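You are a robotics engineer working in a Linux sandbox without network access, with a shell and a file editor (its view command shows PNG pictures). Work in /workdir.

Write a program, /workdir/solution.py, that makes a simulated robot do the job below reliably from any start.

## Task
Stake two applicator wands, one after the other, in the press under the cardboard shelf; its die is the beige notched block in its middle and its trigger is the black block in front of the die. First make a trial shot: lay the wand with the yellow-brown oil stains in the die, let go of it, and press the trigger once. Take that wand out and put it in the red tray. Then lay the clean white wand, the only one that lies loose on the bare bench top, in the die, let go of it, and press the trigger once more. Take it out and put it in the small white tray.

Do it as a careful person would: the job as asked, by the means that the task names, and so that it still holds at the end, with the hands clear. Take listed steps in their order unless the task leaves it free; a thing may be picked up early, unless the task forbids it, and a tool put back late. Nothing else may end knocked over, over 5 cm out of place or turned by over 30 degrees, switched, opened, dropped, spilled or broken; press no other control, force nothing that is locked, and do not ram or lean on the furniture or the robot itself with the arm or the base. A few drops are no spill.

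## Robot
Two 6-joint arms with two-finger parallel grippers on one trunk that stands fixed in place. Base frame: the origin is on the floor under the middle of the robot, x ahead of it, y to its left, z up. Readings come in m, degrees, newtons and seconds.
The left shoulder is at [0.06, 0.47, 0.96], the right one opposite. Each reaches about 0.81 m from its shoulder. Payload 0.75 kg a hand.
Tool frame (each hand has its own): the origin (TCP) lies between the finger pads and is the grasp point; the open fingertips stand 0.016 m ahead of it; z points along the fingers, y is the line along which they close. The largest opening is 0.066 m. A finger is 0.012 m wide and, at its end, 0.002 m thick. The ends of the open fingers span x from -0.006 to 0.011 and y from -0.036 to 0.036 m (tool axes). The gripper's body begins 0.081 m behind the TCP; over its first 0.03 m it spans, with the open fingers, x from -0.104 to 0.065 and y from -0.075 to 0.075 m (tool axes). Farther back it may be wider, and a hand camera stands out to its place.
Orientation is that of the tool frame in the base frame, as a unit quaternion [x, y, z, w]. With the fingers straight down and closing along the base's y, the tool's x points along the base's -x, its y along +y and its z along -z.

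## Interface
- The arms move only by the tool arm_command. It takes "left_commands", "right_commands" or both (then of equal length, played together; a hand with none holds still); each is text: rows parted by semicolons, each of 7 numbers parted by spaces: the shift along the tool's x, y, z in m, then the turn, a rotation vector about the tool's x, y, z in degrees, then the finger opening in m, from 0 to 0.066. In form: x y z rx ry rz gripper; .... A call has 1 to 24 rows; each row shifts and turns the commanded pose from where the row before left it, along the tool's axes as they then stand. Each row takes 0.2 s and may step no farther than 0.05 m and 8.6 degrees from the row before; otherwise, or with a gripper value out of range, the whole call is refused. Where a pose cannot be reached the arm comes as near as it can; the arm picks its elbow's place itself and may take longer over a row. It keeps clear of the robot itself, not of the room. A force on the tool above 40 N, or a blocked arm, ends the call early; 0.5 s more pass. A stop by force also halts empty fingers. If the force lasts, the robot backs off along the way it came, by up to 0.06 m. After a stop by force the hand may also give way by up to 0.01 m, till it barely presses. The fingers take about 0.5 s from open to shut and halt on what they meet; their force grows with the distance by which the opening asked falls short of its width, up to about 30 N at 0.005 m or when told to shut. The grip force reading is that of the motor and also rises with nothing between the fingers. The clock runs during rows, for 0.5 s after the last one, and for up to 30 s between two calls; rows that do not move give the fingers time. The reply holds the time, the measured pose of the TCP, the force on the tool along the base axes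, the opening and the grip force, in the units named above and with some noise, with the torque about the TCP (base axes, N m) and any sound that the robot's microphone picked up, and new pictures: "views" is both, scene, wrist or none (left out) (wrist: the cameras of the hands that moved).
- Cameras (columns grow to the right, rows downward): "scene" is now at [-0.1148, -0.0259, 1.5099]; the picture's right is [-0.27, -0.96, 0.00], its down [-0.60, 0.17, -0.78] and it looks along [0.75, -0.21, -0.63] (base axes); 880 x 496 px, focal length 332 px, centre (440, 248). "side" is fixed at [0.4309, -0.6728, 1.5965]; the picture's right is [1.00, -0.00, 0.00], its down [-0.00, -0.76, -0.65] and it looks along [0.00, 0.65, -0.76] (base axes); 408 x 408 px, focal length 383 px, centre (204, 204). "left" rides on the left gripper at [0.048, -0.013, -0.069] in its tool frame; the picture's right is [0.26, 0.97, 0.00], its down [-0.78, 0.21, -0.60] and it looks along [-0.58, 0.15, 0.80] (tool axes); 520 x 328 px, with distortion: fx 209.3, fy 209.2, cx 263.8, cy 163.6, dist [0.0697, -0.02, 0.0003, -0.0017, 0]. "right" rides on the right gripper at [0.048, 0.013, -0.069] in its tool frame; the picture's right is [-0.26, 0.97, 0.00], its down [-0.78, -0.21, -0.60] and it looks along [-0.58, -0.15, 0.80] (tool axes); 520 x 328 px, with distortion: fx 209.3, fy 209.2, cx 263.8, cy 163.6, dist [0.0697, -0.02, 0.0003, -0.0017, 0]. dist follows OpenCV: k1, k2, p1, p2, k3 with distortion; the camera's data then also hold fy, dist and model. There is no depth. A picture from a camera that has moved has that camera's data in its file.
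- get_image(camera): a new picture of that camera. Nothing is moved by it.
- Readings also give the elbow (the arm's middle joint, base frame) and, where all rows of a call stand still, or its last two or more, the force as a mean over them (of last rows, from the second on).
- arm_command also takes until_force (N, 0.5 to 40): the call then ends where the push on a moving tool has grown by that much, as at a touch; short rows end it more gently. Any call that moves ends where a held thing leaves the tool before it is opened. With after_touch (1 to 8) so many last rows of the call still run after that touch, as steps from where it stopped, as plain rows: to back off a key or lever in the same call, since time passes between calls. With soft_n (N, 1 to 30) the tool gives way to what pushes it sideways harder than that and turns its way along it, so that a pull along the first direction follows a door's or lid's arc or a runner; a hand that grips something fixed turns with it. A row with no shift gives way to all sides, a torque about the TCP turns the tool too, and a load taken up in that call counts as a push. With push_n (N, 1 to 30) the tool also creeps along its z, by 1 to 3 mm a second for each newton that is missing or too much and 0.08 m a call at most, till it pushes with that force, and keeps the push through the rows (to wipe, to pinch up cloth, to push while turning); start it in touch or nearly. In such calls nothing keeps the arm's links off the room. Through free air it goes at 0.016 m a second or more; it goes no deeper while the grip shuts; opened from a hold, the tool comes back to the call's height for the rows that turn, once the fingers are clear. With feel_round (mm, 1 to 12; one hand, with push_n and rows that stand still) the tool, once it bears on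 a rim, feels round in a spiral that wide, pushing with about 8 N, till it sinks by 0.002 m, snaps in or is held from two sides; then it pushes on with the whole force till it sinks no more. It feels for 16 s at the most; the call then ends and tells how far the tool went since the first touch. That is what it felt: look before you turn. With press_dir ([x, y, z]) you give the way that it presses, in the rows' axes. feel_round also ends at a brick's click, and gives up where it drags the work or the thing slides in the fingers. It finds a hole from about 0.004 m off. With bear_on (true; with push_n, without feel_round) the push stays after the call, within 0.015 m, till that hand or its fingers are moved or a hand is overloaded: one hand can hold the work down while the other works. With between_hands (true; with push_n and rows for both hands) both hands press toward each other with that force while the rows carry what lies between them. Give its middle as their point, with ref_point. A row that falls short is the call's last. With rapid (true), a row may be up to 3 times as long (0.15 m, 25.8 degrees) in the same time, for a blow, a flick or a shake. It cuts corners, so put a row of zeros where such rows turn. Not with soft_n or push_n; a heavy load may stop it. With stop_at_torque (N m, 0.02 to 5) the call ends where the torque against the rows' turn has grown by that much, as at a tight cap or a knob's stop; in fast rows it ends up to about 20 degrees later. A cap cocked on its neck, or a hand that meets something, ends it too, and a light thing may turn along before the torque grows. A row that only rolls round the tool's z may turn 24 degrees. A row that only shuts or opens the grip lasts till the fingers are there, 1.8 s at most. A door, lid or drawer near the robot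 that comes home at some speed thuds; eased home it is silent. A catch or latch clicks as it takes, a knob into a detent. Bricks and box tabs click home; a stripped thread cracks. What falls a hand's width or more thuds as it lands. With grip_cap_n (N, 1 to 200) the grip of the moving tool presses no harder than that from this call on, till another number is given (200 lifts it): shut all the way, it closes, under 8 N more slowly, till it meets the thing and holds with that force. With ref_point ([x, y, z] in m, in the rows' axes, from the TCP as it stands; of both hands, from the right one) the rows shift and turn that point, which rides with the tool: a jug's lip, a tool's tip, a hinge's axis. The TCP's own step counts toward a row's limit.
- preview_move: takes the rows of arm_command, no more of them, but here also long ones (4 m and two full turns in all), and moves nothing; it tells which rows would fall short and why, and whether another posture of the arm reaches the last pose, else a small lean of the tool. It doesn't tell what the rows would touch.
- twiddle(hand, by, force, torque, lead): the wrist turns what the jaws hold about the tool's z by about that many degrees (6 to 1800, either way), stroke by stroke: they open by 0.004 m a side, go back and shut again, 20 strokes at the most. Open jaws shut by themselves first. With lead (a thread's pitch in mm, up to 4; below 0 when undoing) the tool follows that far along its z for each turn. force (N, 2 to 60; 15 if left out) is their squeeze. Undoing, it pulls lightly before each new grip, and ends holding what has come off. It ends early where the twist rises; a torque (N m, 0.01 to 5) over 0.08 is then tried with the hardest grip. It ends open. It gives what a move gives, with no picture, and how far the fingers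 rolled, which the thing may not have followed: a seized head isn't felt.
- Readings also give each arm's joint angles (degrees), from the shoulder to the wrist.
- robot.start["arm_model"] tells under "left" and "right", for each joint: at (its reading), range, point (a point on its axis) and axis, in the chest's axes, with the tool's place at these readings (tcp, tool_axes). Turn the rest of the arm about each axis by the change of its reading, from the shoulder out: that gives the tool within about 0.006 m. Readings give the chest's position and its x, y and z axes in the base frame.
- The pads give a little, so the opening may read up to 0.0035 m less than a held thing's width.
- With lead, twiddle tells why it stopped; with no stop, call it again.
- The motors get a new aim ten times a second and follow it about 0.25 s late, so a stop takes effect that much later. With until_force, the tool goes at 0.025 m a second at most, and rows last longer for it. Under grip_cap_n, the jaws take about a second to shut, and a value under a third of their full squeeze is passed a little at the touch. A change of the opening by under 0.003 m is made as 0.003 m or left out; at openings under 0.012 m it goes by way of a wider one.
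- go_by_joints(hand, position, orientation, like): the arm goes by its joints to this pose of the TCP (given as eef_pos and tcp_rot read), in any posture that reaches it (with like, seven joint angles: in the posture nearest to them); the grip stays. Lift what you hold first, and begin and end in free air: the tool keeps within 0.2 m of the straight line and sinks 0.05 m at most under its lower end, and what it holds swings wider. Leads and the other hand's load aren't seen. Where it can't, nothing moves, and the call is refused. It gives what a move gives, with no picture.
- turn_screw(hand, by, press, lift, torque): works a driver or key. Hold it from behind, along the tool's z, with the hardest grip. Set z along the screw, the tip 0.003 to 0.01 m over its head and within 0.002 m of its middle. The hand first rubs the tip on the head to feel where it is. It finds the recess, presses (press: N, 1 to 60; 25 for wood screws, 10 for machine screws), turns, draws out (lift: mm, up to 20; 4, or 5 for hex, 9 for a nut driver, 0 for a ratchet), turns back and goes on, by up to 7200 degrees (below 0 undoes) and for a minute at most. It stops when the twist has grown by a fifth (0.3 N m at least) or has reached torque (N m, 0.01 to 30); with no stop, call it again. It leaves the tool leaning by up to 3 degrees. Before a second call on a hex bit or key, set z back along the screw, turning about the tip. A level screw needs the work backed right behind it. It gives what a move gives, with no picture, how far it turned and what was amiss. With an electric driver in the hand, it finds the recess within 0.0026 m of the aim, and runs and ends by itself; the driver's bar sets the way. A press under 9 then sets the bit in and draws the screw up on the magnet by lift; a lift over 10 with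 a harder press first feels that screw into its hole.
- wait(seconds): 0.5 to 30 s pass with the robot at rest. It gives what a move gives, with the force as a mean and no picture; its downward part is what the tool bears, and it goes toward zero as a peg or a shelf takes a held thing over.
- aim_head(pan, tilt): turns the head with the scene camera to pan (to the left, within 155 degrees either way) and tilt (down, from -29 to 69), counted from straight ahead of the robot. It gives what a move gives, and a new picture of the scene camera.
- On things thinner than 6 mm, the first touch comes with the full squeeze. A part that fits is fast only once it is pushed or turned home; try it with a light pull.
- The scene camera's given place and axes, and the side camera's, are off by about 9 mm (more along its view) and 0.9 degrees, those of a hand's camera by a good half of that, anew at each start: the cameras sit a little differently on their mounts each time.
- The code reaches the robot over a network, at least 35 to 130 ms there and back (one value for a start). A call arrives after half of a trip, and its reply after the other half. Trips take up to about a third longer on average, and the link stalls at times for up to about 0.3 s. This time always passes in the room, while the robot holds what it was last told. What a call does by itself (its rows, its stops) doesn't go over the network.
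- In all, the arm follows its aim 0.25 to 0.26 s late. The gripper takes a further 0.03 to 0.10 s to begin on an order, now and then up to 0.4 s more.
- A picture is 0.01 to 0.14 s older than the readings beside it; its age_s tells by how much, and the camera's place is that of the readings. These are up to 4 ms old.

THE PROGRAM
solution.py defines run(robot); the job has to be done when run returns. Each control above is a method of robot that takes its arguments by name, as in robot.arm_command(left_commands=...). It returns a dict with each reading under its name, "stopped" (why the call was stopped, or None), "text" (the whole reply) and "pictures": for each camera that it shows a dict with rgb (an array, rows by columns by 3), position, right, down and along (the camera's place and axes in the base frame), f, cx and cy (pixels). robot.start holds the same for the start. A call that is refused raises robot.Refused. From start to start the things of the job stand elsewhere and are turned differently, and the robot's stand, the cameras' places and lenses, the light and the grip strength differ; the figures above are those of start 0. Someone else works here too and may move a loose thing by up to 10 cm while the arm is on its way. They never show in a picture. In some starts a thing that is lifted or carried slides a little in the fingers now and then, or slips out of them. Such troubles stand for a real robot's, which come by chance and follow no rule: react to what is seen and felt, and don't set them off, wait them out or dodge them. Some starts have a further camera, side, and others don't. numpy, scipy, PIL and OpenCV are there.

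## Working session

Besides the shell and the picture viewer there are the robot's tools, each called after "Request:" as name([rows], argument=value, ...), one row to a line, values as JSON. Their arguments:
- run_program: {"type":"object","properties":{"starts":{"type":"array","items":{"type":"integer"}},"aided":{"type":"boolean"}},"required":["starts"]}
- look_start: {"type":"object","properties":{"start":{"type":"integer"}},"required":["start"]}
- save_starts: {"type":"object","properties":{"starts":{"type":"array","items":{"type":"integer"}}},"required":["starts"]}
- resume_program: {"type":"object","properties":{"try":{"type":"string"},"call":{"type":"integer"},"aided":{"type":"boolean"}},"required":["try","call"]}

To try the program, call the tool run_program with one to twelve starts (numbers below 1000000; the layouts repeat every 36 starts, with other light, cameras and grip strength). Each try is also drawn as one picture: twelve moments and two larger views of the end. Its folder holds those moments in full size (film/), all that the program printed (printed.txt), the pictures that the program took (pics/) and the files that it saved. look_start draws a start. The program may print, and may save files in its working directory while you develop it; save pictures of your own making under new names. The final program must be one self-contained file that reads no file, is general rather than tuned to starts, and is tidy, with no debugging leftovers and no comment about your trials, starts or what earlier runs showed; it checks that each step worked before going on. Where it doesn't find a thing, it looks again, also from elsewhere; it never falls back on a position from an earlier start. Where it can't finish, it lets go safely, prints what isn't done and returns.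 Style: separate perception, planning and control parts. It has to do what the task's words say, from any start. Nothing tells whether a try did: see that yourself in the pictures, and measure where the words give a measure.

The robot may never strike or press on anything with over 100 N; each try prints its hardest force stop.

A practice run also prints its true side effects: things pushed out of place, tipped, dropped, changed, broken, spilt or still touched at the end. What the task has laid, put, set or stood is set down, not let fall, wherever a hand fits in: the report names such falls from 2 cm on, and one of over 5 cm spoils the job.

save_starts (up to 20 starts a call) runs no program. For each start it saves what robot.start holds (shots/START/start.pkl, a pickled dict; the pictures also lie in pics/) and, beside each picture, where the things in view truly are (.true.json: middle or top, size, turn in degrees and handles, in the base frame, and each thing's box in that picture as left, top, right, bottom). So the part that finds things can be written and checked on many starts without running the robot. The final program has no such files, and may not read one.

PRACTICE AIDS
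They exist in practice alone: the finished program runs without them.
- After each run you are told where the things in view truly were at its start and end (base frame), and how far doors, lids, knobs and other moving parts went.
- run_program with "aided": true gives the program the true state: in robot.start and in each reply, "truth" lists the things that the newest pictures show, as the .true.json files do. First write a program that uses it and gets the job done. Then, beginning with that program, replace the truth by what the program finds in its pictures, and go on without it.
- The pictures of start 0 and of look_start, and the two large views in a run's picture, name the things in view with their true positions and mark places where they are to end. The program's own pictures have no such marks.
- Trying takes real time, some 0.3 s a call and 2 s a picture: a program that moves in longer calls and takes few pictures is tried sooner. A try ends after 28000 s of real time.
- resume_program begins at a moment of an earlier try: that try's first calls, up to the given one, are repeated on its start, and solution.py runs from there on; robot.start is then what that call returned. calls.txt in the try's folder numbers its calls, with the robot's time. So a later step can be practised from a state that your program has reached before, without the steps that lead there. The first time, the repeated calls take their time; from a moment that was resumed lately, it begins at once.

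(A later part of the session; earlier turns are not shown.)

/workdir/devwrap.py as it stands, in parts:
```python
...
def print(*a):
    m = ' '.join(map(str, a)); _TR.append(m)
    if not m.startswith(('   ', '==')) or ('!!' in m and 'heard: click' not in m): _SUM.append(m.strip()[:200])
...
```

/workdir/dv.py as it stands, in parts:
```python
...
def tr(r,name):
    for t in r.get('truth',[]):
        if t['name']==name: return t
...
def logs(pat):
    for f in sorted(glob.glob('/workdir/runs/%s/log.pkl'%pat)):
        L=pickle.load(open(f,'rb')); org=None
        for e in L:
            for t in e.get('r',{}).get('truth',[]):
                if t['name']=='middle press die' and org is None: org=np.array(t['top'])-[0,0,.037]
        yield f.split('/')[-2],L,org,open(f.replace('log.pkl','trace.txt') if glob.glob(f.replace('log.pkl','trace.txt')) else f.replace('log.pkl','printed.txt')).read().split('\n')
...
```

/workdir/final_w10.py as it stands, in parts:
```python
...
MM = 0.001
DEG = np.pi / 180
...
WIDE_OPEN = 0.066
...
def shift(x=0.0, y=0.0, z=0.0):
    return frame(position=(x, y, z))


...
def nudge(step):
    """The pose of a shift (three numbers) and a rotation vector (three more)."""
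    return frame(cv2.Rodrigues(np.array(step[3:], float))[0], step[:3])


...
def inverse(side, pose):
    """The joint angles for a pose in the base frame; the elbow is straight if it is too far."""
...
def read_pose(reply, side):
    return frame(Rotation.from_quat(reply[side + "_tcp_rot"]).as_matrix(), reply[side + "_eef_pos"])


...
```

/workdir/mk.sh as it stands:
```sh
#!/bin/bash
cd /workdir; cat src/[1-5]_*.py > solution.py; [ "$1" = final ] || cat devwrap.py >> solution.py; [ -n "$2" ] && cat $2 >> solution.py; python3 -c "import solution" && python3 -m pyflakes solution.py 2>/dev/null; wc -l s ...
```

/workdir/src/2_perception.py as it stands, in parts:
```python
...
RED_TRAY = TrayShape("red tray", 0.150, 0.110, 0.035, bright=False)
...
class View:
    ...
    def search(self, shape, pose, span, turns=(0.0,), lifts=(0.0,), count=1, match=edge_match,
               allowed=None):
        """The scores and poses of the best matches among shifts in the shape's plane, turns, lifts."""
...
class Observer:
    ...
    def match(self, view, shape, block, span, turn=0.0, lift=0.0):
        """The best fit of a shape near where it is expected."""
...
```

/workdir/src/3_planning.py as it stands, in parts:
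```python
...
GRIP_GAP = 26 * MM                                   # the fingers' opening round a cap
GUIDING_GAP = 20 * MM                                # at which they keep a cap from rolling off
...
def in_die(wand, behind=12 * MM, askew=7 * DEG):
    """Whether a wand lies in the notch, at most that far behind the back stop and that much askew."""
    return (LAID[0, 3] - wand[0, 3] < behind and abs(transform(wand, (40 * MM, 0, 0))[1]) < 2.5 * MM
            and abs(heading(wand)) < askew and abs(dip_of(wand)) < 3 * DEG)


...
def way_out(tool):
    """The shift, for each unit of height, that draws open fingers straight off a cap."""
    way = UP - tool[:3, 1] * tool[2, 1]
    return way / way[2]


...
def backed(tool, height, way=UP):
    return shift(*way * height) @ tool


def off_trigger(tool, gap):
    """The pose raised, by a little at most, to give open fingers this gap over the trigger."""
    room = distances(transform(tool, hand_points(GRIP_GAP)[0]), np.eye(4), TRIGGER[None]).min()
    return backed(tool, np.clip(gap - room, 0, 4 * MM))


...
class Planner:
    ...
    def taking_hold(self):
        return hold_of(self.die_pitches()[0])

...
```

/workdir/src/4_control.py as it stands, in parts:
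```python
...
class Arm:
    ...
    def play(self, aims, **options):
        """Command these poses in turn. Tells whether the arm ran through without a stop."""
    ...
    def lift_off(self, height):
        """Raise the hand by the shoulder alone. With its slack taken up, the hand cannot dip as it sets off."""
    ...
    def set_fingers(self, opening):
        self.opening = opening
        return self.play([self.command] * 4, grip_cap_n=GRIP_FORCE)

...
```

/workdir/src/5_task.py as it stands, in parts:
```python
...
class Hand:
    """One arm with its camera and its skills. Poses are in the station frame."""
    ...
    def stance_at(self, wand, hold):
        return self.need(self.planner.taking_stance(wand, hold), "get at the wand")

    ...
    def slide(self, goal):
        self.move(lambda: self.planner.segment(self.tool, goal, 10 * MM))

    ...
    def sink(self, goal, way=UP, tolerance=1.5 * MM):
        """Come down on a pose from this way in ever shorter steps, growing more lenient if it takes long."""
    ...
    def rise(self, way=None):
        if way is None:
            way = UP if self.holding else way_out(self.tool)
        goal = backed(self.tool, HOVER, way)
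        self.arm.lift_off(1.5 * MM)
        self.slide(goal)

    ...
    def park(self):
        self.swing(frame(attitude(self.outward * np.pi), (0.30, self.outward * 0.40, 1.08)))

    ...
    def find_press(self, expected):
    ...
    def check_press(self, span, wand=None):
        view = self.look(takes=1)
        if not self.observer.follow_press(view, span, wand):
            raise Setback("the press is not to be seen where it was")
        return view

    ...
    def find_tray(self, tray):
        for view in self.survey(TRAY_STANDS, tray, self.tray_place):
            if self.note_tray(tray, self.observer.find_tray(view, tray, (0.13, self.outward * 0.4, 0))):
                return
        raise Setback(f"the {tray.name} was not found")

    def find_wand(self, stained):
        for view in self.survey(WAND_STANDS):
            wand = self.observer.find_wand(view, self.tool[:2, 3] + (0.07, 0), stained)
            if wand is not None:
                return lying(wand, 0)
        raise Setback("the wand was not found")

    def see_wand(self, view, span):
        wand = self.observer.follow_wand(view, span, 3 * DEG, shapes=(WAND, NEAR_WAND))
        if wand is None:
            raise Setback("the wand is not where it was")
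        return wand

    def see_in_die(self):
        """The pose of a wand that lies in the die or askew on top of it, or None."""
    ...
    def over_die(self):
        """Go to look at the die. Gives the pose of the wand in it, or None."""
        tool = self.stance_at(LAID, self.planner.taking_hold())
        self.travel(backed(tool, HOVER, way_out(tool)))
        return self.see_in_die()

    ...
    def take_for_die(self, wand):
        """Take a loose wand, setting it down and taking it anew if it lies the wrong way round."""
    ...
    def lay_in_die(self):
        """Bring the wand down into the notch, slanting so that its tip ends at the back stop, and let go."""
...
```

```bash
cd /workdir && cat devwrap.py | head -120; sed -n 1,154p src/1_geometry.py | grep -n "def \|^[A-Z_]* =" 
```

```text
# ---------------- development wrapper (not part of the final program) ----------------
import pickle as _pk, traceback as _tb, time as _time
np.set_printoptions(precision=1, suppress=True, linewidth=200)
import builtins as _b
_TR = []; _SUM = []
def print(*a):
    m = ' '.join(map(str, a)); _TR.append(m)
    if not m.startswith(('   ', '==')) or ('!!' in m and 'heard: click' not in m): _SUM.append(m.strip()[:200])
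_LOG = []; _S = dict(n=0, truth={}, org=None, q=0, hands={})
def _ypr(T):
    a = Rotation.from_matrix(T[:3, :3] @ np.diag([1., -1, -1])).as_euler('ZXY', degrees=True)
    return '(%s y%.0f p%.0f r%.0f)' % (T[:3, 3] * 1000, a[0], -a[2], a[1])
def _wp(T): return '(%s h%.1f d%.1f)' % (T[:3, 3] * 1000, heading(T) / DEG, -np.arcsin(T[2, 0]) / DEG)
def _truth(r):
    for t in r.get('truth', []) or []: _S['truth'][t['name']] = dict(t, n=_S['n'])
    if _S['org'] is None and 'middle press die' in _S['truth']: _S['org'] = np.array(_S['truth']['middle press die']['top']) - [0, 0, .037]
def _tw(side):
    t = _S['truth'].get(_S.get('wand') or ('oil-stained wand' if side == 'right' else 'applicator wand'))
    if t is None or _S['org'] is None or t['n'] != _S['n']: return None
    return np.array(t['centre']) - _S['org'], t.get('yaw', 0) - 90, t.get('tilt')
class _Proxy:
    def __init__(s, robot): s._r = robot; s.start = robot.start; s.Refused = robot.Refused; _truth(robot.start)
    def __getattr__(s, name):
        f = getattr(s._r, name)
        def g(**k):
            r = f(**k); _S['n'] += 1; _truth(r); _LOG.append(dict(n=_S['n'], name=name, args=k, r=r))
            extra = [l for l in r['text'].split('\n') if not l.startswith(('time', 'left', 'right', 'chest', 'head', 'stops so far'))] if name != 'get_image' else []
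            if 'click' in r['text']: _SUM.append('CLICK#%d' % _S['n'])
            if r.get('stopped') or extra: print('   #%d !! %s %s' % (_S['n'], r.get('stopped'), ' | '.join(extra)[:300]))
            return r
        return g
def _wrap(cls, name, after=None, before=None):
    f = getattr(cls, name)
    def g(self, *a, **k):
        if before: before(self, *a, **k)
        out = f(self, *a, **k)
        if after: after(self, out, *a, **k)
        return out
    setattr(cls, name, g)
_wrap(Hand, '__init__', after=lambda s, o, robot, side: _S['hands'].__setitem__(side, s))
for _n in ('find_press', 'find_tray', 'find_wand', 'take_loose', 'take_from_die', 'put_down', 'release', 'lay_in_die', 'press_trigger', 'lay_in_tray', 'lies_in_tray', 'over_die', 'get_clear'):
    if hasattr(Hand, _n): _wrap(Hand, _n, before=lambda s, *a, _n=_n, **k: print('== %s %s #%d' % (s.side, _n, _S['n'])))
def _after_match(o, fit, view, shape, block, *a, **k):
    e = o.estimator; s = _S['hands'][e.side]; was = e.snapshot(); e.keep(fit)
    _LOG.append(dict(n=_S['n'], name='track', side=s.side, block=block, shape=getattr(shape, 'name', type(shape).__name__), fit=tuple(fit), before=tuple(was), ok=True, q=fit.quality, holding=s.holding, obstacles=dict(s.planner.obstacles)))
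    m = '   #%d %s q%.2f' % (_S['n'], {MOUNT.start: 'fing', STATION.start: 'press', LYING.start: 'lying' if shape is WAND else 'lyingN' if shape is NEAR_WAND else 'tray', HELD.start: 'held'}[block.start], fit.quality)
    if isinstance(shape, WandShape):
        W = e.pose(LYING) if block == LYING else s.tool @ e.pose(HELD)
        m += ' ' + _wp(W)
        t = _tw(_S.get('cur') or s.side)
        if t: m += ' true %s err %s tilt %s' % ((t[0] * 1000).round().astype(int), (transform(W, [.0165, 0, 0]) - t[0]) * 1000, t[2])
        m += ' intool %s' % (transform(inv(s.tool) @ W, [0, 0, 0]) * 1000)
    elif block == LYING: m += ' ' + _wp(e.pose(LYING))
    elif block == STATION: m += ' tool ' + _ypr(s.tool)
    e.keep(was)
    if block == MOUNT and fit.quality > .7: return
    print(m)
_wrap(Observer, 'match', after=_after_match)
_wrap(Observer, 'follow_held', before=lambda o, v: _S.__setitem__('h0', o.estimator.pose(HELD)), after=lambda o, _, v: (lambda d: (abs(d[4]) > .06 or abs(d[0]) > .004) and print('SLID#%d x%.0f d%.0f' % (_S['n'], d[0] * 1000, d[4] / DEG)))(step_of(inv(_S['h0']) @ o.estimator.pose(HELD))))
_wrap(Observer, 'find_press', after=lambda o, ok, *a: print('   #%d wide press %s' % (_S['n'], ok)))
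_wrap(Observer, 'looks_like', after=lambda o, ok, v, st: print('   looks_like %s %s' % (st, ok)))
for _n in ('sink', 'slide', 'travel'):
    _wrap(Hand, _n, before=lambda s, *a, **k: _S.__setitem__('n0', _S['n']), after=lambda s, o, goal, *a, _n=_n, **k: print('   #%d %s(%d) %s err %s rot %.1f e%.0f' % (_S['n'], _n, _S['n'] - _S['n0'], _ypr(goal), (s.tool[:3, 3] - goal[:3, 3]) * 1000, norm(step_of(inv(goal) @ s.tool)[3:]) / DEG, s.arm.joints[2] / DEG)))
_wrap(Hand, 'set_fingers', after=lambda s, o, w: w == 0 and s.arm.gap > .004 and print('   #%d fingers -> %.1f force %s' % (_S['n'], s.arm.gap * 1000, s.arm.reply[s.side + '_grip_force'])))
def _note(tag):
    def f(s, o, *a, **k):
        side = _S.get('cur') or s.side
        t = _S['truth'].get('oil-stained wand' if side == 'right' else 'applicator wand')
        if t and _S['org'] is not None: _SUM.append('%s#%d %s t%s%s' % (tag, _S['n'], ((np.array(t['centre']) - _S['org']) * 1000).round().astype(int), t.get('tilt'), '' if t['n'] == _S['n'] else '(old)'))
        else: _SUM.append('%s#%d' % (tag, _S['n']))
    return f
_wrap(Staking, 'carry_out', before=lambda s: _S.__setitem__('cur', s.hand.side))
_wrap(Hand, 'see_in_die', after=_note('die'))
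_wrap(Hand, 'lies_in_tray', after=_note('tray'))
def _cb(a, due, goal, braced=False):
    h = _S['hands'][a.side]; _S['cr'] = (h.tool[:3, 3], h.estimator.tool(goal)[:3, 3], braced)
def _ca(a, o, *r, **k):
    p, g, b = _S['cr']; n = _S['hands'][a.side].tool[:3, 3]; print('   #%d creep%s ask %s got %s' % (_S['n'], 'B' * int(b), (g - p) * 1000, (n - p) * 1000))
_wrap(Arm, 'creep', before=_cb, after=_ca)
_wrap(Arm, 'lift_off', before=lambda a, h: _S.__setitem__('lo', (_S['hands'][a.side].tool[:3, 3], _S['n'])), after=lambda a, o, h: print('   #%d lift_off(%d) got %s e%.0f' % (_S['n'], _S['n'] - _S['lo'][1], (_S['hands'][a.side].tool[:3, 3] - _S['lo'][0]) * 1000, a.joints[2] / DEG)))
_run = run
def run(robot):
    _LOG.append(dict(n=0, name='start', r=robot.start)); t0 = _time.process_time()
    try: _run(_Proxy(robot))
    except Exception: print(_tb.format_exc()[-900:])
    _pk.dump(_LOG, open('log.pkl', 'wb')); print('calls', _S['n'], 'cpu %.0f' % (_time.process_time() - t0))
    open('trace.txt', 'w').write('\n'.join(_TR) + '\n'); _b.print(' | '.join(_SUM))
23:MM = 0.001
24:DEG = np.pi / 180
25:SHOULDER = {"left": np.array([0.06, 0.47, 0.96]), "right": np.array([0.06, -0.47, 0.96])}
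27:WIDE_OPEN = 0.066
30:def frame(rotation=np.eye(3), position=(0, 0, 0)):
36:def shift(x=0.0, y=0.0, z=0.0):
40:def rot_x(angle):
45:def rot_y(angle):
50:def rot_z(angle):
55:def nudge(step):
60:def step_of(pose):
64:def transform(pose, points):
68:def heading(pose):
72:def dip_of(pose):
76:def level(pose):
80:def attitude(yaw, pitch=0.0, roll=0.0):
85:def forward(side, joints):
94:def inverse(side, pose):
108:def read_pose(reply, side):
113:DIE = MM * np.array([
119:TRIGGER = MM * np.array([-23.1, 1.5, -35.9, 12.0, 10.4, 37.0])
120:BACK_STOP = MM * np.array([51.3, 57.1, -37.6, 5.7, 11.2, 66.0])
121:BRACKETS = MM * np.array([[4.5, 51.5, 62.4, 85.7, 12.1, 78.3], [4.5, 51.5, -115.9, -91.8, 12.1, 78.3]])
122:BASE_PLATE = MM * np.array([-37, 130, -172, 143, 0, 10.7])
123:WORKPLACE = np.vstack([DIE, TRIGGER, BACK_STOP, BRACKETS, BASE_PLATE, MM * np.array([
137:STEM_PROFILE = MM * np.array([[10.5, 2.5], [43.5, 2.35], [51.5, 2.25], [59.5, 1.85], [64.8, 1.1]])  # x, radius
138:WAND_TIP = 65.5 * MM
139:WAND_LEAN = 6.3 * DEG  # a loose wand lies either level or leaning this much on its tip
140:TRAY_FLOOR = 3 * MM
142:FINGER_END = 15.7 * MM                  # tool z of the fingers' ends
143:FINGER_SPAN = (-1.2 * MM, 8.5 * MM)     # tool x of the ends' lower and upper corner
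144:FINGER_FLARE = (-0.36, 0.2)             # how those two edges run out in x, per length
146:FINGER_THICKNESS = 2 * MM
149:def floor_under(points):
```

```bash
cd /workdir && cat > t80.py <<'E'
from dv import *
import re
def rows_of(txt): return [np.array(r.split(),float) for r in txt.split(';')]
for pat in sys.argv[1:]:
  for name,L,org,T in logs(pat):
    E=[e for e in L if 'r' in e]; cmd={s:read_pose(E[0]['r'],s) for s in('left','right')}; rec={}
    for e in E[1:]:
        for s in cmd:
            a=e['args'].get(s+'_commands')
            if a:
                for r in rows_of(a): cmd[s]=cmd[s]@nudge(np.r_[r[:3],r[3:6]*DEG])
                if e['r']['stopped'] or 'out of reach' in e['r']['text']: cmd[s]=read_pose(e['r'],s)
                j=inverse(s,read_pose(e['r'],s)); t=tr(e['r'],'middle press trigger')
                rec[e['n']]=(s,j/DEG,(inverse(s,cmd[s])-j)/DEG,np.array(e['r'][s+'_contact_force']),e['r'][s+'_eef_pos'][2]*1000,0 if t is None else t['now']*1000,'click' in e['r']['text'],e['r']['time'])
    sec=None
    for i,l in enumerate(T):
        if l.startswith('=='): sec=l
        m=re.match(r'\s+#(\d+) fingers -> ([\d.]+)',l)
        if m and 'take_from_die' in sec:
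            n=int(m.group(1)); print(name,n)
            for k in range(n-2,n+4):
                s,j,lead,F,z,t,c,tm=rec[k]; print('   %d dj %s lead %s F %s dz %.1f trig %.1f %s t%.1f'%(k,(j-rec[k-1][1]).round(2),lead.round(2),F.round(0),z-rec[k-1][4],t,'CLICK'*c,tm-rec[k-1][7]))
E
python t80.py "044*60025" | head -50; python t80.py "044*60043" | sed -n 15,35p
```

```text
044_start60025 95
   93 dj [-0.04  0.46 -0.56  0.21  0.12 -0.26] lead [ 0.06  0.08  0.49 -0.06 -0.78  0.08] F [-16.  27.   6.] dz -1.7 trig -0.0  t1.2
   94 dj [-0.01  0.05 -0.13 -0.04  0.07  0.05] lead [ 0.07  0.03  0.62 -0.02 -0.85  0.03] F [-15.  25.   5.] dz 0.1 trig -0.0  t0.9
   95 dj [ 0.04  0.19 -0.23 -0.25  0.03  0.22] lead [ 0.03 -0.16  0.85  0.23 -0.88 -0.19] F [ 1. -3.  3.] dz -1.0 trig 0.1  t2.6
   96 dj [ 0.08 -0.36  0.67 -0.4  -0.51 -0.09] lead [-0.05 -2.19  0.18  0.64 -0.37 -0.09] F [ 16. -27.  -9.] dz 0.2 trig 0.1 CLICK t1.2
   97 dj [ 0.04 -0.23  0.34 -0.07 -0.17  0.27] lead [-0.08 -2.25 -0.16  0.71 -0.2  -0.36] F [  9. -13.  -8.] dz 0.7 trig -0.0  t1.2
   98 dj [-0.06 -0.14 -0.32 -0.05  0.52  0.18] lead [-0.03 -2.41  0.15  0.76 -0.72 -0.54] F [ 6. -8. -9.] dz 3.1 trig -0.0  t1.2
044_start60025 164
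   162 dj [-0.01  0.03 -0.01 -0.27  0.11  0.34] lead [ 0.1   0.92 -0.75 -0.25  0.02  0.51] F [-13.  22.   5.] dz -0.7 trig -0.0  t1.2
   163 dj [-0.01  0.03 -0.06 -0.02  0.03  0.02] lead [ 0.11  0.89 -0.69 -0.24 -0.01  0.49] F [-11.  20.   5.] dz 0.0 trig -0.0  t0.9
   164 dj [-0.05  0.41 -0.7  -0.36  0.54  0.4 ] lead [ 0.16  0.48  0.01  0.13 -0.55  0.09] F [ 0. -0.  3.] dz -1.3 trig -0.0  t2.8
   165 dj [-0.   -0.53  0.22 -0.2   0.14  0.2 ] lead [ 0.16 -1.97 -0.21  0.33 -0.69 -0.11] F [  3.  -6. -10.] dz 4.6 trig -0.0  t1.2
   166 dj [-0.07 -4.55  0.2  -2.33  3.95  2.82] lead [ 0.23 -1.62 -1.19 -0.29  0.3   0.39] F [ 2. -2. -9.] dz 45.7 trig -0.0  t1.9
   167 dj [ 0.   -0.04 -0.02 -0.04  0.05  0.04] lead [ 0.23 -1.58 -1.17 -0.26  0.24  0.35] F [ 1. -2. -9.] dz 0.5 trig -0.0  t0.8
044_start60025 224
   222 dj [-0.16  0.7  -0.87  0.28  0.3  -0.24] lead [ 0.09  0.5  -0.16 -0.23 -0.61  0.09] F [-14.  26.   5.] dz -2.8 trig -0.0  t1.3
   223 dj [-0.01  0.05 -0.11 -0.04  0.06  0.04] lead [ 0.1   0.46 -0.05 -0.19 -0.67  0.04] F [-15.  23.   5.] dz 0.1 trig -0.0  t0.8
   224 dj [ 0.03 -0.01 -0.05 -1.09  0.04  0.94] lead [ 0.08  0.47  0.    0.9  -0.71 -0.89] F [-7.  8.  5.] dz -0.5 trig 0.4  t2.4
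   225 dj [-0.05 -0.55  0.26  0.52 -0.43 -0.76] lead [ 0.13 -1.94 -0.26  0.37 -0.28 -0.13] F [ 10. -18.  -9.] dz 6.3 trig -0.0  t1.2
   226 dj [-0.05 -3.92 -1.15 -3.29  5.59  3.86] lead [ 0.23 -2.23  0.11 -0.05 -0.75  0.29] F [-0.  1. -7.] dz 43.6 trig -0.0  t1.6
   227 dj [ 0.03 -0.06  0.02 -0.1  -0.08  0.08] lead [ 0.2  -2.17  0.09  0.04 -0.67  0.21] F [ 0.  0. -9.] dz 0.7 trig -0.0  t0.9
044_start60025 286
   284 dj [ 0.01  0.56 -0.8  -0.98  0.02  0.95] lead [ 0.06  0.5  -0.04  0.43 -0.56 -0.19] F [-17.  26.   5.] dz -2.0 trig -0.0  t1.3
   285 dj [-0.02  0.05 -0.12  0.03  0.1  -0.12] lead [ 0.08  0.45  0.07  0.4  -0.66 -0.06] F [-16.  24.   4.] dz 0.1 trig -0.0  t0.8
   286 dj [-0.04  0.2  -0.19  0.48  0.19 -0.3 ] lead [ 0.12  0.25  0.27 -0.08 -0.85  0.24] F [-16.  29.   6.] dz -1.0 trig -0.0  t2.9
   287 dj [ 0.04 -0.1   0.13 -0.32 -0.09  0.46] lead [ 0.08 -2.45  0.14  0.24 -0.76 -0.23] F [-0.  1. -8.] dz 0.2 trig -0.0  t1.2
   288 dj [-0.    0.05 -0.36 -0.05  0.37 -0.19] lead [ 0.08 -2.8   0.5   0.29 -1.13 -0.03] F [ 19. -32. -11.] dz 1.3 trig -0.0  t1.3
   289 dj [-0.05 -3.83 -1.85 -2.45  5.14  3.38] lead [ 0.09 -2.8   1.21  0.15 -1.03 -0.35] F [ 5. -8. -8.] dz 49.5 trig -0.0  t1.8
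044_start60025 348
   346 dj [-0.09  0.69 -0.64 -0.03  0.12 -0.04] lead [ 0.03  0.21  0.47  0.22 -0.82 -0.15] F [-16.  26.   5.] dz -4.2 trig -0.0  t1.2
   347 dj [-0.02 -0.02  0.06  0.18 -0.08 -0.04] lead [ 0.05  0.23  0.41  0.04 -0.74 -0.11] F [-14.  24.   5.] dz 0.1 trig -0.0  t0.9
   348 dj [-0.02  0.26 -0.27 -0.03  0.02 -0.36] lead [ 0.07 -0.03  0.68  0.08 -0.77  0.25] F [ 2. -4.  2.] dz -1.4 trig 0.7  t2.4
   349 dj [ 0.03 -0.13 -0.09  0.06  0.38  0.13] lead [ 0.04 -2.42  0.77  0.01 -1.14  0.12] F [ 13. -20.  -8.] dz 1.7 trig -0.0  t1.3
   350 dj [-0.03 -4.01 -1.82 -3.08  4.83  3.55] lead [ 0.04 -2.55  1.06  0.43 -0.81 -0.46] F [ 16. -24.  -6.] dz 51.6 trig -0.0  t1.8
   351 dj [-0.   -0.21  0.39  0.17 -0.32 -0.08] lead [ 0.05 -2.34  0.67  0.26 -0.49 -0.38] F [ 15. -26.  -4.] dz 0.5 trig -0.0  t0.8
044_start60025 413
   411 dj [-0.03  0.42 -0.53 -0.65  0.36 -0.36] lead [ 0.14  0.15  0.77  0.31 -1.02 -0.25] F [-15.  26.   5.] dz -2.6 trig -0.0  t1.2
   412 dj [0. 0. 0. 0. 0. 0.] lead [ 0.14  0.15  0.77  0.31 -1.02 -0.25] F [-14.  24.   5.] dz 0.0 trig -0.0  t0.9
   413 dj [-0.08  0.27 -0.44  0.27  0.38 -0.64] lead [ 0.22 -0.13  1.21  0.03 -1.4   0.39] F [-4.  7.  6.] dz -0.7 trig 0.0  t2.4
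   414 dj [ 0.16 -0.07 -0.47 -0.77  0.43  0.97] lead [ 0.07 -2.5   1.68  0.8  -1.83 -0.58] F [-11.  17.  -4.] dz 2.8 trig -0.0  t1.3
   415 dj [-0.31 -3.57 -1.59 -1.99  4.81  2.45] lead [ 0.05 -3.03  1.15  0.31 -0.81 -0.33] F [ 1. -0. -8.] dz 45.5 trig -0.0  t1.8
   416 dj [-0.01  0.03 -0.19 -0.07  0.15  0.09] lead [ 0.06 -3.05  1.34  0.38 -0.96 -0.42] F [ 1. -2. -8.] dz 0.7 trig -0.0  t0.8
044_start60025 480
   478 dj [ 0.01  0.87 -1.13 -0.82  0.19  0.25] lead [ 0.09  0.22  0.66  0.65 -1.23 -0.7 ] F [-15.  26.   5.] dz -3.7 trig -0.0  t1.2
   479 dj [-0.01  0.03 -0.07 -0.02  0.03  0.02] lead [ 0.09  0.19  0.73  0.66 -1.26 -0.72] F [-14.  23.   3.] dz 0.0 trig -0.0  t0.8
   480 dj [-0.07  0.09 -0.11  0.6  -0.03 -0.84] lead [ 0.16  0.1   0.84  0.06 -1.24  0.12] F [ 3. -5.  3.] dz 0.3 trig -0.0  t3.1
   481 dj [ 0.05 -0.14  0.13 -0.41 -0.02  0.57] lead [ 0.11 -2.42  0.72  0.47 -1.21 -0.45] F [  7. -10.  -8.] dz 0.5 trig -0.0  t1.2
   482 dj [-0.04  0.05 -0.4   0.03  0.39 -0.28] lead [ 0.15 -2.76  1.11  0.44 -1.6  -0.16] F [ 13. -19.  -9.] dz 1.6 trig -0.0  t1.2
   483 dj [-0.16 -3.43 -2.51 -2.58  5.89  3.02] lead [ 0.29 -3.12  1.83  0.4  -1.81 -0.1 ] F [ 4. -5. -8.] dz 47.8 trig -0.0  t1.9
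044_start60043 229
   227 dj [-0.17  0.81 -1.02  0.66  0.14 -0.57] lead [-0.11  0.08  0.5   0.11 -0.65 -0.67] F [-16.  26.   5.] dz -2.6 trig -0.0  t1.1
   228 dj [-0.01  0.04 -0.11 -0.02  0.06  0.02] lead [-0.1   0.04  0.61  0.13 -0.71 -0.69] F [-16.  24.   6.] dz 0.1 trig -0.0  t0.8
   229 dj [ 0.01  0.13 -0.2   0.05 -0.31 -0.59] lead [-0.11 -0.09  0.81  0.09 -0.4  -0.1 ] F [-0.  1.  4.] dz 0.6 trig -0.0  t2.3
   230 dj [-0.05 -0.03 -0.02 -0.15  0.31  0.25] lead [-0.06 -2.45  0.83  0.23 -0.71 -0.35] F [ 3. -2. -6.] dz -0.2 trig 0.2  t1.2
   231 dj [-0.01 -0.03 -0.04  0.04  0.02 -0.28] lead [-0.05 -2.71  0.87  0.19 -0.73 -0.08] F [ 4. -7. -8.] dz 0.7 trig -0.0  t1.7
   232 dj [-0.06 -0.03 -0.21  0.55  0.18 -0.25] lead [ 0.01 -2.99  1.08 -0.36 -0.91  0.17] F [ 14. -18.  -8.] dz 1.8 trig -0.0  t1.7
044_start60043 298
   296 dj [-0.    0.21 -0.48 -1.57  1.32  2.19] lead [-0.19 -0.2   1.12  0.86 -0.67 -0.91] F [-18.  26.   4.] dz -2.8 trig -0.0  t1.2
   297 dj [-0.01  0.02 -0.06 -0.01  0.04  0.01] lead [-0.19 -0.22  1.18  0.87 -0.71 -0.92] F [-17.  24.   5.] dz 0.1 trig -0.0  t0.7
   298 dj [-0.09  0.36 -0.46  0.59  0.36 -0.38] lead [-0.1  -0.58  1.64  0.28 -1.06 -0.54] F [-1.  0.  3.] dz -1.5 trig 0.6  t2.7
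   299 dj [ 0.1  -0.12  0.37 -0.47 -0.51  0.64] lead [-0.19 -2.41  1.27  0.75 -0.56 -1.18] F [  6. -11.  -7.] dz -0.5 trig 1.7  t1.1
   300 dj [-0.04 -0.19  0.23  0.53 -0.01 -0.88] lead [-0.15 -2.52  1.04  0.22 -0.55 -0.3 ] F [ 2. -1. -6.] dz 1.0 trig 0.9 CLICK t1.5
   301 dj [-0.04 -0.01 -0.18 -0.15  0.29  0.39] lead [-0.11 -2.81  1.22  0.37 -0.84 -0.68] F [ 1.  1. -7.] dz 0.8 trig 0.2  t1.1
044_start60043 368
   366 dj [-0.06  0.82 -1.03 -0.4   0.52  0.06] lead [-0.18 -0.38  1.06 -0.04 -0.5  -0.32] F [-13.  18.   4.] dz -4.0 trig -0.0  t1.2
   367 dj [ 0.    0.01 -0.    0.   -0.01 -0.  ] lead [-0.18 -0.39  1.06 -0.04 -0.49 -0.31] F [-8. 11.  4.] dz -0.1 trig -0.0  t0.7
   368 dj [-0.04  0.15 -0.47 -0.71  0.49  0.54] lead [-0.14 -0.54  1.52  0.67 -0.98 -0.86] F [-9. 13.  4.] dz 0.2 trig -0.0  t2.5
   369 dj [ 0.02 -0.03  0.15  0.67 -0.41 -0.64] lead [-0.16 -2.41  1.37 -0.01 -0.57 -0.21] F [ 14. -19.  -6.] dz 0.5 trig -0.0  t1.2
   370 dj [ 0.   -0.   -0.23 -0.42  0.75  0.3 ] lead [-0.17 -2.71  1.6   0.41 -1.31 -0.51] F [-4.  7. -7.] dz -0.1 trig -0.0  t1.1
   371 dj [ 0.01 -0.12  0.19 -0.1  -0.46  0.12] lead [-0.17 -2.89  1.42  0.51 -0.86 -0.63] F [ 15. -19.  -8.] dz 1.1 trig -0.0  t1.2
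```

```bash
cd /workdir && cat > t81.py <<'E'
from dv import *
import re
R=[]
for pat in sys.argv[1:]:
  for name,L,org,T in logs(pat):
    E={e['n']:e for e in L if 'r' in e}; sec=None
    for i,l in enumerate(T):
        if l.startswith('=='): sec=l
        m=re.match(r'\s+#(\d+) fingers -> ([\d.]+)',l)
        if m and 'take_from_die' in sec:
            n=int(m.group(1)); s=sec.split()[1]
            if n+1 not in E or not any('lift_off' in x for x in T[i+1:i+4]): continue
            J=lambda k:np.array(E[k]['r'][s+'_joint angles']); Z=lambda k:E[k]['r'][s+'_eef_pos'][2]*1000
            tg=lambda k:(tr(E[k]['r'],'middle press trigger') or {'now':np.nan})['now']*1000
            c=any('click' in E[k]['r']['text'] for k in range(n,n+4) if k in E)
            R.append((J(n)[3],*(J(n)-J(n-1))[[1,3,5]],Z(n)-Z(n-1),tg(n),*(J(n+1)-J(n))[[1,3,5]],Z(n+1)-Z(n),tg(n+1),c))
R=np.array(R); np.set_printoptions(precision=2,suppress=True,linewidth=170)
print('cols: closing d(sh,el,wr,z) trig | lift d(sh,el,wr,z) trig click')
for a,b in((0,43),(43,50),(50,60),(60,75),(75,200)):
    Q=R[(R[:,0]>=a)&(R[:,0]<b)][:,1:]
    if len(Q): print(a,b,len(Q)); print('  mean',np.nanmean(Q,0)); print('  min ',np.nanmin(Q,0)); print('  max ',np.nanmax(Q,0))
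import os
if os.environ.get('V'): print(R[R[:,0]<43])
E
ls runs | cut -c1-3 | uniq | tr '\n' ' '; python t81.py "03[2-9]*" "04[01]*" "044*"
```

```text
003 004 005 006 007 008 009 010 011 012 013 014 015 016 017 018 019 020 021 022 023 024 025 026 027 028 029 030 031 032 033 034 035 036 037 038 039 040 041 042 043 044 cols: closing d(sh,el,wr,z) trig | lift d(sh,el,wr,z) trig click
0 43 16
  mean [ 0.19 -0.2  -0.01 -0.71  0.34 -0.17 -0.01  0.17  1.72  0.15  0.25]
  min  [ 0.  -0.8 -0.6 -2.4 -0.  -0.7 -0.6 -0.6 -0.5 -0.   0. ]
  max  [0.4 0.3 0.6 0.3 2.1 0.  1.1 0.9 4.6 1.7 1. ]
43 50 39
  mean [ 0.11 -0.13 -0.07 -0.3   0.09 -0.25 -0.01  0.07  2.94  0.02  0.  ]
  min  [ 0.  -0.7 -0.9 -2.9 -0.  -1.3 -1.3 -0.6 -0.9 -0.   0. ]
  max  [ 0.5  0.3  0.4  0.6  0.7  0.   0.8  0.8 10.8  0.2  0. ]
50 60 6
  mean [ 0.13 -0.18  0.22 -0.87  0.03 -0.45  0.05  0.    4.77  0.    0.  ]
  min  [ 0.  -0.4  0.  -2.5 -0.  -1.1 -0.2 -0.4  0.7 -0.   0. ]
  max  [ 0.3  0.   0.5  0.8  0.2  0.   0.3  0.5 12.5 -0.   0. ]
60 75 34
  mean [ 0.07  0.01 -0.06 -0.59  0.14 -0.18 -0.01  0.04  1.94  0.01  0.03]
  min  [ 0.  -0.3 -0.7 -2.1  0.  -0.7 -0.6 -0.3  0.1 -0.   0. ]
  max  [0.2 0.4 0.5 0.5 1.3 0.  0.7 0.6 6.5 0.2 1. ]
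75 200 21
  mean [ 0.07  0.03 -0.1  -0.64  0.15 -0.1   0.02  0.01  0.67  0.    0.  ]
  min  [ 0.  -0.1 -0.7 -1.6  0.  -0.4 -0.1 -0.2  0.1  0.   0. ]
  max  [0.1 0.2 0.1 0.6 0.8 0.  0.3 0.3 1.9 0.  0. ]
```

```bash
cd /workdir && sed -i 's/            R.append((J(n)\[3\]/            if c or tg(n)>.75: print(name,s,n,J(n)[3],"click"*c,[round(tg(k),1) for k in range(n-2,n+3)],[x for x in T[i-3:i] if "intool" in x][-1:][0].split("intool")[1] if [x for x in T[i-3:i] if "intool" in x] else "")\n&/' t81.py && V=1 python t81.py "02[5-9]*" "03[0-9]*" "04[01]*" "044*"
```

```text
040_start60014 right 859 61.3 click [-0.0, -0.0, 1.3, -0.0, -0.0]  [ 1.8  0.5 13.3]
041_start60043 right 137 78.7  [-0.0, -0.0, 0.8, -0.0, -0.0]  [ 1.1 -0.4 11.4]
041_start60043 left 348 42.0 click [-0.0, -0.0, 2.1, 0.6, -0.0]  [ 0.4 -2.3 15.1]
041_start60043 left 549 42.5 click [-0.0, -0.0, 0.2, -0.0, -0.0]  [-1.  -1.8 15. ]
044_start60023 left 338 41.8  [-0.0, -0.0, 1.0, -0.0, -0.0]  [ 0.2 -1.  14.8]
044_start60025 left 95 39.4 click [-0.0, -0.0, 0.1, 0.1, -0.0]  [-0.5 -2.1 15.3]
044_start60043 left 298 40.9 click [-0.0, -0.0, 0.6, 1.7, 0.9]  [ 1.4 -1.3 15.5]
cols: closing d(sh,el,wr,z) trig | lift d(sh,el,wr,z) trig click
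0 43 24
  mean [ 0.18 -0.25  0.07 -0.58  0.28 -0.12 -0.12  0.2   1.89  0.1   0.17]
  min  [ 0.  -0.8 -0.6 -2.4 -0.  -0.7 -1.2 -0.6 -0.5 -0.   0. ]
  max  [0.4 0.3 0.7 1.1 2.1 0.  1.1 1.1 6.5 1.7 1. ]
43 50 63
  mean [ 0.1  -0.12 -0.07 -0.28  0.11 -0.21 -0.04  0.1   2.55  0.01  0.  ]
  min  [ 0.  -0.7 -0.9 -2.9 -0.  -1.3 -1.3 -0.6 -0.9 -0.   0. ]
  max  [ 0.5  0.3  0.4  0.6  0.7  0.   0.8  0.9 10.8  0.3  0. ]
50 60 14
  mean [ 0.11 -0.09  0.02 -0.74  0.1  -0.26 -0.04  0.07  2.91  0.    0.  ]
  min  [ 0.  -0.4 -0.6 -2.9 -0.  -1.1 -0.9 -0.4  0.  -0.   0. ]
  max  [ 0.3  0.2  0.7  1.7  0.4  0.   0.3  0.8 12.5 -0.   0. ]
60 75 50
  mean [ 0.08  0.01 -0.06 -0.67  0.14 -0.18 -0.    0.05  1.82  0.01  0.02]
  min  [ 0.  -0.3 -0.7 -3.3  0.  -0.7 -0.6 -0.3 -0.1 -0.   0. ]
  max  [0.3 0.4 0.5 0.5 1.3 0.  0.7 0.6 6.5 0.2 1. ]
75 200 40
  mean [ 0.08  0.02 -0.12 -0.56  0.12 -0.09  0.01  0.01  0.53  0.02  0.  ]
  min  [ 0.  -0.1 -0.7 -1.6  0.  -0.4 -0.1 -0.2  0.  -0.   0. ]
  max  [0.2 0.2 0.1 0.7 0.8 0.  0.3 0.4 2.  0.6 0. ]
[[41.3  0.2 -0.4  0.4 -0.9  0.3 -0.1 -1.2  1.1  6.5 -0.   0. ]
 [41.1  0.2 -0.2  0.  -0.4 -0.   0.  -0.9  0.9  5.  -0.   0. ]
 [39.8  0.1 -0.1  0.  -0.6 -0.   0.  -0.1 -0.1  0.9 -0.   0. ]
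 [41.   0.4 -0.8  0.7 -0.8  0.3  0.   0.  -0.1  0.7 -0.   0. ]
 [41.4  0.2 -0.7  0.3  1.1  0.7  0.   0.   0.1  0.  -0.   0. ]
 [37.6  0.1 -0.2 -0.2 -0.7  0.1  0.   0.1  0.   0.3 -0.   0. ]
 [41.2  0.  -0.1  0.3 -0.3 -0.   0.  -0.8  0.5  4.5 -0.   0. ]
 [41.2  0.1 -0.2  0.4  0.1 -0.   0.   0.1 -0.2  0.  -0.   0. ]
 [42.   0.2  0.1 -0.6 -2.4  2.1  0.  -0.3  0.6  1.8  0.6  1. ]
 [42.9  0.1  0.  -0.2 -0.4 -0.   0.   0.   0.1  0.4 -0.   0. ]
 [42.5  0.1 -0.2 -0.3  0.   0.2 -0.7  1.1 -0.6  1.9 -0.   1. ]
 [41.3  0.   0.   0.   0.  -0.  -0.1  0.1 -0.1  0.3 -0.   0. ]
 [41.8  0.   0.3 -0.4 -1.3  1.  -0.1 -0.6  0.9  3.4 -0.   0. ]
 [41.5  0.3 -0.6  0.5  0.   0.1 -0.2  0.  -0.1  4.  -0.   0. ]
 [41.8  0.1  0.  -0.4  0.  -0.  -0.2  0.1  0.3  1.7 -0.   0. ]
 [39.4  0.1 -0.1 -0.1 -1.   0.1 -0.3  0.7 -0.5  0.2  0.1  1. ]
 [42.4  0.4 -0.7  0.4 -1.3 -0.  -0.6  0.3  0.2  4.6 -0.   0. ]
 [39.   0.2 -0.2  0.2 -1.  -0.   0.   0.   0.   0.2 -0.   0. ]
 [39.   0.2 -0.1 -0.1 -1.4  0.7 -0.1 -0.3  0.5  1.7 -0.   0. ]
 [37.7  0.3 -0.3  0.2 -0.7  0.  -0.1 -0.6  0.6  2.8 -0.   0. ]
 [38.9  0.2 -0.2  0.2  0.3 -0.  -0.1  0.   0.   0.5 -0.   0. ]
 [42.   0.2  0.  -0.4 -0.7  0.6 -0.1 -0.5  0.5  3.  -0.   0. ]
 [40.9  0.3 -0.4  0.3 -1.5  0.6 -0.1  0.2 -0.3 -0.5  1.7  1. ]
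 [41.6  0.4 -0.8  0.6  0.  -0.   0.  -0.4  0.6  1.5 -0.   0. ]]
```

```bash
cd /workdir && cat > t82.py <<'E'
from dv import *
import re,collections
S=collections.defaultdict(list)
def rows_of(txt): return [np.array(r.split(),float) for r in txt.split(';')]
for pat in sys.argv[1:]:
  for name,L,org,T in logs(pat):
    E=[e for e in L if 'r' in e]; last={}
    for p,e in zip(E,E[1:]):
        for s in('left','right'):
            a=e['args'].get(s+'_commands')
            if not a: continue
            rows=rows_of(a); still=all(np.abs(r[:6]).max()<1e-5 for r in rows); op=rows[-1][6]
            prev=last.get(s,('move',.066)); kind='move' if not still else 'look' if op==prev[1] else 'F%.0f>%.0f'%(prev[1]*1000,op*1000)
            if still:
                dz=(e['r'][s+'_eef_pos'][2]-p['r'][s+'_eef_pos'][2])*1000
                d=norm(np.subtract(e['r'][s+'_eef_pos'],p['r'][s+'_eef_pos']))*1000
                S[(prev[0],kind)].append((dz,d,e['r']['time']-p['r']['time']))
            last[s]=(kind,op)
for k,v in sorted(S.items()):
    v=np.array(v)
    if len(v)>8: print(k,len(v),'dz mean %.2f sd %.2f  p2 %.1f min %.1f max %.1f | d mean %.2f | t %.1f'%(v[:,0].mean(),v[:,0].std(),np.percentile(v[:,0],2),v[:,0].min(),v[:,0].max(),v[:,1].mean(),v[:,2].mean()))
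E
python t82.py "04[01]*" "044*"
```

```text
('F0>20', 'F20>26') 100 dz mean -0.32 sd 0.56  p2 -1.8 min -3.3 max 0.8 | d mean 0.80 | t 1.5
('F26>66', 'look') 138 dz mean 0.32 sd 0.18  p2 -0.0 min -0.2 max 1.1 | d mean 0.38 | t 0.9
('look', 'F0>20') 51 dz mean -0.14 sd 0.76  p2 -2.3 min -2.5 max 1.9 | d mean 1.08 | t 1.9
('look', 'F0>26') 45 dz mean -0.24 sd 0.66  p2 -2.1 min -2.1 max 1.0 | d mean 0.90 | t 2.0
('look', 'F26>0') 156 dz mean -0.45 sd 0.74  p2 -2.4 min -2.9 max 1.1 | d mean 1.13 | t 2.5
('look', 'F66>0') 52 dz mean 0.33 sd 1.99  p2 -4.4 min -5.1 max 4.6 | d mean 2.14 | t 6.1
('look', 'F66>26') 158 dz mean 0.64 sd 1.17  p2 -1.5 min -1.8 max 4.1 | d mean 1.50 | t 4.8
('look', 'look') 56 dz mean 0.19 sd 0.29  p2 -0.3 min -0.3 max 1.5 | d mean 0.57 | t 2.4
('move', 'F0>20') 49 dz mean -0.87 sd 1.48  p2 -5.4 min -7.7 max 0.8 | d mean 1.68 | t 1.5
('move', 'F0>26') 11 dz mean -0.48 sd 0.78  p2 -2.2 min -2.4 max 0.7 | d mean 1.03 | t 1.6
('move', 'F0>66') 52 dz mean 1.80 sd 1.25  p2 0.0 min 0.0 max 4.6 | d mean 2.10 | t 1.9
('move', 'F26>66') 157 dz mean 0.93 sd 1.78  p2 -0.7 min -16.1 max 4.6 | d mean 1.58 | t 1.6
('move', 'look') 1546 dz mean 0.01 sd 0.42  p2 -0.8 min -2.4 max 5.7 | d mean 0.37 | t 0.8
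```

```bash
cd /workdir && cat > t83.py <<'E'
from dv import *
import re
R=[]
for pat in sys.argv[1:]:
  for name,L,org,T in logs(pat):
    E={e['n']:e for e in L if 'r' in e}; sec=None
    for i,l in enumerate(T):
        if l.startswith('=='): sec=l
        m=re.match(r'\s+#(\d+) fingers -> ([\d.]+)',l)
        if m and 'take_from_die' in sec:
            n=int(m.group(1)); s=sec.split()[1]
            J=lambda k:np.array(E[k]['r'][s+'_joint angles']); Z=lambda k:E[k]['r'][s+'_eef_pos'][2]*1000
            tg=lambda k:(tr(E[k]['r'],'middle press trigger') or {'now':np.nan})['now']*1000
            it=[x for x in T[i-3:i] if 'intool' in x]; it=np.array(re.search(r'intool \[(.*?)\]',it[-1]).group(1).split(),float) if it else np.full(3,np.nan)
            cr=[x for x in T[i-8:i] if 'creep' in x]; br=bool(cr) and 'creepB' in cr[-1]
            R.append((tg(n),Z(n)-Z(n-1),*it,br,J(n)[3],*(J(n)-J(n-1))[[1,3,4,5]]))
R=np.array(R); R=R[np.isfinite(R[:,0])]; np.set_printoptions(precision=1,suppress=True,linewidth=170)
print(len(R),'trig dz intool(3) braced elbow dsh del dj4 dj5'); print(R[np.argsort(-R[:,0])][:22])
for b in (0,1): Q=R[R[:,5]==b]; print('braced',b,len(Q),'trig',Q[:,0].mean().round(2),'dz',Q[:,1].mean().round(2),Q[:,1].std().round(2),'dsh',Q[:,7].mean().round(2))
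ok=np.isfinite(R).all(1); np.set_printoptions(precision=2); print(np.corrcoef(R[ok].T)[0])
E
python t83.py "02[5-9]*" "03[0-9]*" "04[01]*" "044*"; echo; python t83.py "042*" "043*" | head -14
```

```text
191 trig dz intool(3) braced elbow dsh del dj4 dj5
[[ 2.1 -2.4  0.4 -2.3 15.1  0.  42.   0.2  0.1 -0.5 -0.6]
 [ 1.3 -2.1  1.8  0.5 13.3  0.  61.3  0.1  0.4 -0.4 -0.3]
 [ 1.  -1.3  0.2 -1.  14.8  0.  41.8  0.   0.3 -0.3 -0.4]
 [ 0.8 -1.6  1.1 -0.4 11.4  0.  78.7  0.1  0.2  0.2 -0.4]
 [ 0.7  0.2 -0.4 -3.  15.7  1.  43.1  0.   0.  -0.5 -0.5]
 [ 0.7 -0.2  0.9 -1.6 14.5  0.  47.2  0.1 -0.2  0.1  0.2]
 [ 0.7  0.   2.6 -0.8 12.5  0.  61.9  0.   0.2 -0.9 -0.7]
 [ 0.7  1.1 -1.2 -1.6 15.7  0.  41.4  0.2 -0.7  0.5  0.3]
 [ 0.7 -1.4  0.6 -1.7 15.6  0.  39.   0.2 -0.1 -0.1 -0.1]
 [ 0.6 -1.5  1.4 -1.3 15.5  0.  40.9  0.3 -0.4 -0.4  0.3]
 [ 0.6 -0.4 -0.8 -2.5 14.9  0.  44.2  0.   0.2 -0.3 -0.4]
 [ 0.6 -0.7  0.1 -0.9 15.7  0.  42.   0.2  0.  -0.4 -0.4]
 [ 0.5 -0.8  0.1 -0.3 12.3  0.  62.2  0.1  0.1  0.  -0.4]
 [ 0.5 -0.5 -0.   0.3 13.6  0.  48.4  0.1  0.   0.2 -0.3]
 [ 0.5 -0.2  1.4 -0.2 11.1  0.  75.3  0.1  0.   0.  -0.5]
 [ 0.5 -0.7  1.8  0.4 12.5  0.  82.1  0.2  0.  -0.2 -0.2]
 [ 0.5 -1.1  1.2  0.3 12.6  0.  78.   0.   0.   0.3  0. ]
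 [ 0.4 -0.8  2.9  0.2 12.1  1.  51.9  0.   0.2 -0.1 -0.3]
 [ 0.4  0.6  1.6 -0.5 13.4  0.  48.3  0.   0.1 -0.5 -0.9]
 [ 0.4 -0.2 -0.4 -0.2 14.7  0.  48.6  0.   0.  -0.3 -0.5]
 [ 0.4 -0.5 -0.2 -1.9 15.1  0.  43.1  0.1 -0.2  1.1  0.1]
 [ 0.3 -0.6  2.8 -1.3 11.5  0.  78.2  0.   0.1  0.  -0.7]]
braced 0 169 trig 0.15 dz -0.54 0.75 dsh 0.11
braced 1 22 trig 0.09 dz -0.27 0.51 dsh 0.04
[ 1.   -0.22 -0.21 -0.14  0.22 -0.08 -0.1   0.03  0.17 -0.14 -0.29]

70 trig dz intool(3) braced elbow dsh del dj4 dj5
[[ 3.  -0.7 -2.1 -3.1 16.7  0.  43.7  0.   0.3 -0.4 -0.6]
 [ 1.6 -1.   1.2  0.8 12.5  0.  42.8 -0.1  0.2  0.3 -0.1]
 [ 1.5 -0.7  1.7 -1.3 14.9  0.  41.3  0.   0.2 -0.2 -0.3]
 [ 0.9  0.1 -1.6  1.6 14.   0.  61.1  0.   0.  -0.2 -0.1]
 [ 0.8 -1.8 -5.8 -9.5 18.7  0.  40.7  0.   0.3 -0.1 -0.2]
 [ 0.7  0.8 -1.5 -2.3 15.7  0.  43.3  0.1  0.  -0.6 -0.4]
 [ 0.6 -0.3  0.3 -1.1 15.8  0.  48.5  0.   0.2 -0.5 -0.4]
 [ 0.4 -0.7  0.  -2.5 15.9  0.  42.7  0.   0.2  0.2 -0.1]
 [ 0.3  0.5  0.6 -2.2 14.5  0.  46.7  0.   0.   0.2  0.1]
 [ 0.3 -1.6 -2.2 -4.8 16.4  0.  41.9 -0.1  0.4 -0.2 -0.5]
 [ 0.2  0.7 -2.6 -2.6 17.2  0.  45.9  0.  -0.1  0.   0.1]
 [ 0.2  0.1  0.6 -1.  15.5  0.  43.5  0.   0.  -0.3  0. ]
 [ 0.2 -0.3 -0.2 -2.7 15.7  0.  48.5  0.   0.1 -0.2 -0.1]
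```

```bash
cd /workdir && cat > exp35.py <<'E'

# ---- experiment: does a light grip let the cap slide rather than fire the trigger? ----
def _run(robot):
    right,left=Hand(robot,'right'),Hand(robot,'left'); left.park(); right.park(); hand=right; arm=hand.arm; msg=[]
    _S['cur']=hand.side; hand.find_press(shift(0.51,0,0.75)); hand.find_tray(RED_TRAY)
    hand.take_for_die(hand.find_wand(True)); hand.lay_in_die(); wand=hand.see_in_die()
    def trig():
        arm.play([arm.command],views='wrist'); return _S['truth']['middle press trigger']['now']*1000
    for cap in (1,2,3,12,1,2):
        hold=hand.planner.taking_hold(); see=lambda: hand.see_wand(hand.check_press(4*MM,wand),4*MM)
        tool=off_trigger(hand.stance_at(wand,hold),3*MM); hand.set_fingers(GRIP_GAP); hand.slide(backed(tool,23*MM,way_out(tool)))
        for height,tol in((10*MM,2*MM),(0,1.5*MM)):
            seen=see(); tool,wand=seen@inv(wand)@tool,seen; hand.sink(backed(tool,height,way_out(tool)),way_out(tool),tol)
        t0=arm.reply['time']; arm.opening=0.0; arm.play([arm.command]*4,grip_cap_n=cap)
        m='cap%d t%.1f gap%.1f f%.1f'%(cap,arm.reply['time']-t0,arm.gap*1000,arm.reply['right_grip_force'])
        t=trig(); z0=hand.tool[2,3]; m+=' gap%.1f tr%.1f:'%(arm.gap*1000,t)
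        for k in range(8):
            arm.play([shift(z=-0.8*MM)@arm.command]*2); t=trig(); m+=' %.1f/%.1f'%((z0-hand.tool[2,3])/MM,t)
            if z0-hand.tool[2,3]>2.2*MM: break
        msg.append(m); arm.lift_off(2*MM); msg.append('up %.1f wz %.1f'%((hand.tool[2,3]-z0)/MM,(trig(),_S['truth']['oil-stained wand']['centre'][2]*1000)[1]))
        hand.set_fingers(GUIDING_GAP); hand.set_fingers(GRIP_GAP); hand.rise(); hand.set_fingers(WIDE_OPEN)
        wand=hand.over_die()
        if wand is None or not in_die(wand): break
    _SUM.clear(); _SUM.extend(msg)
E
./mk.sh dev exp35.py
```

```text
1693 solution.py
```

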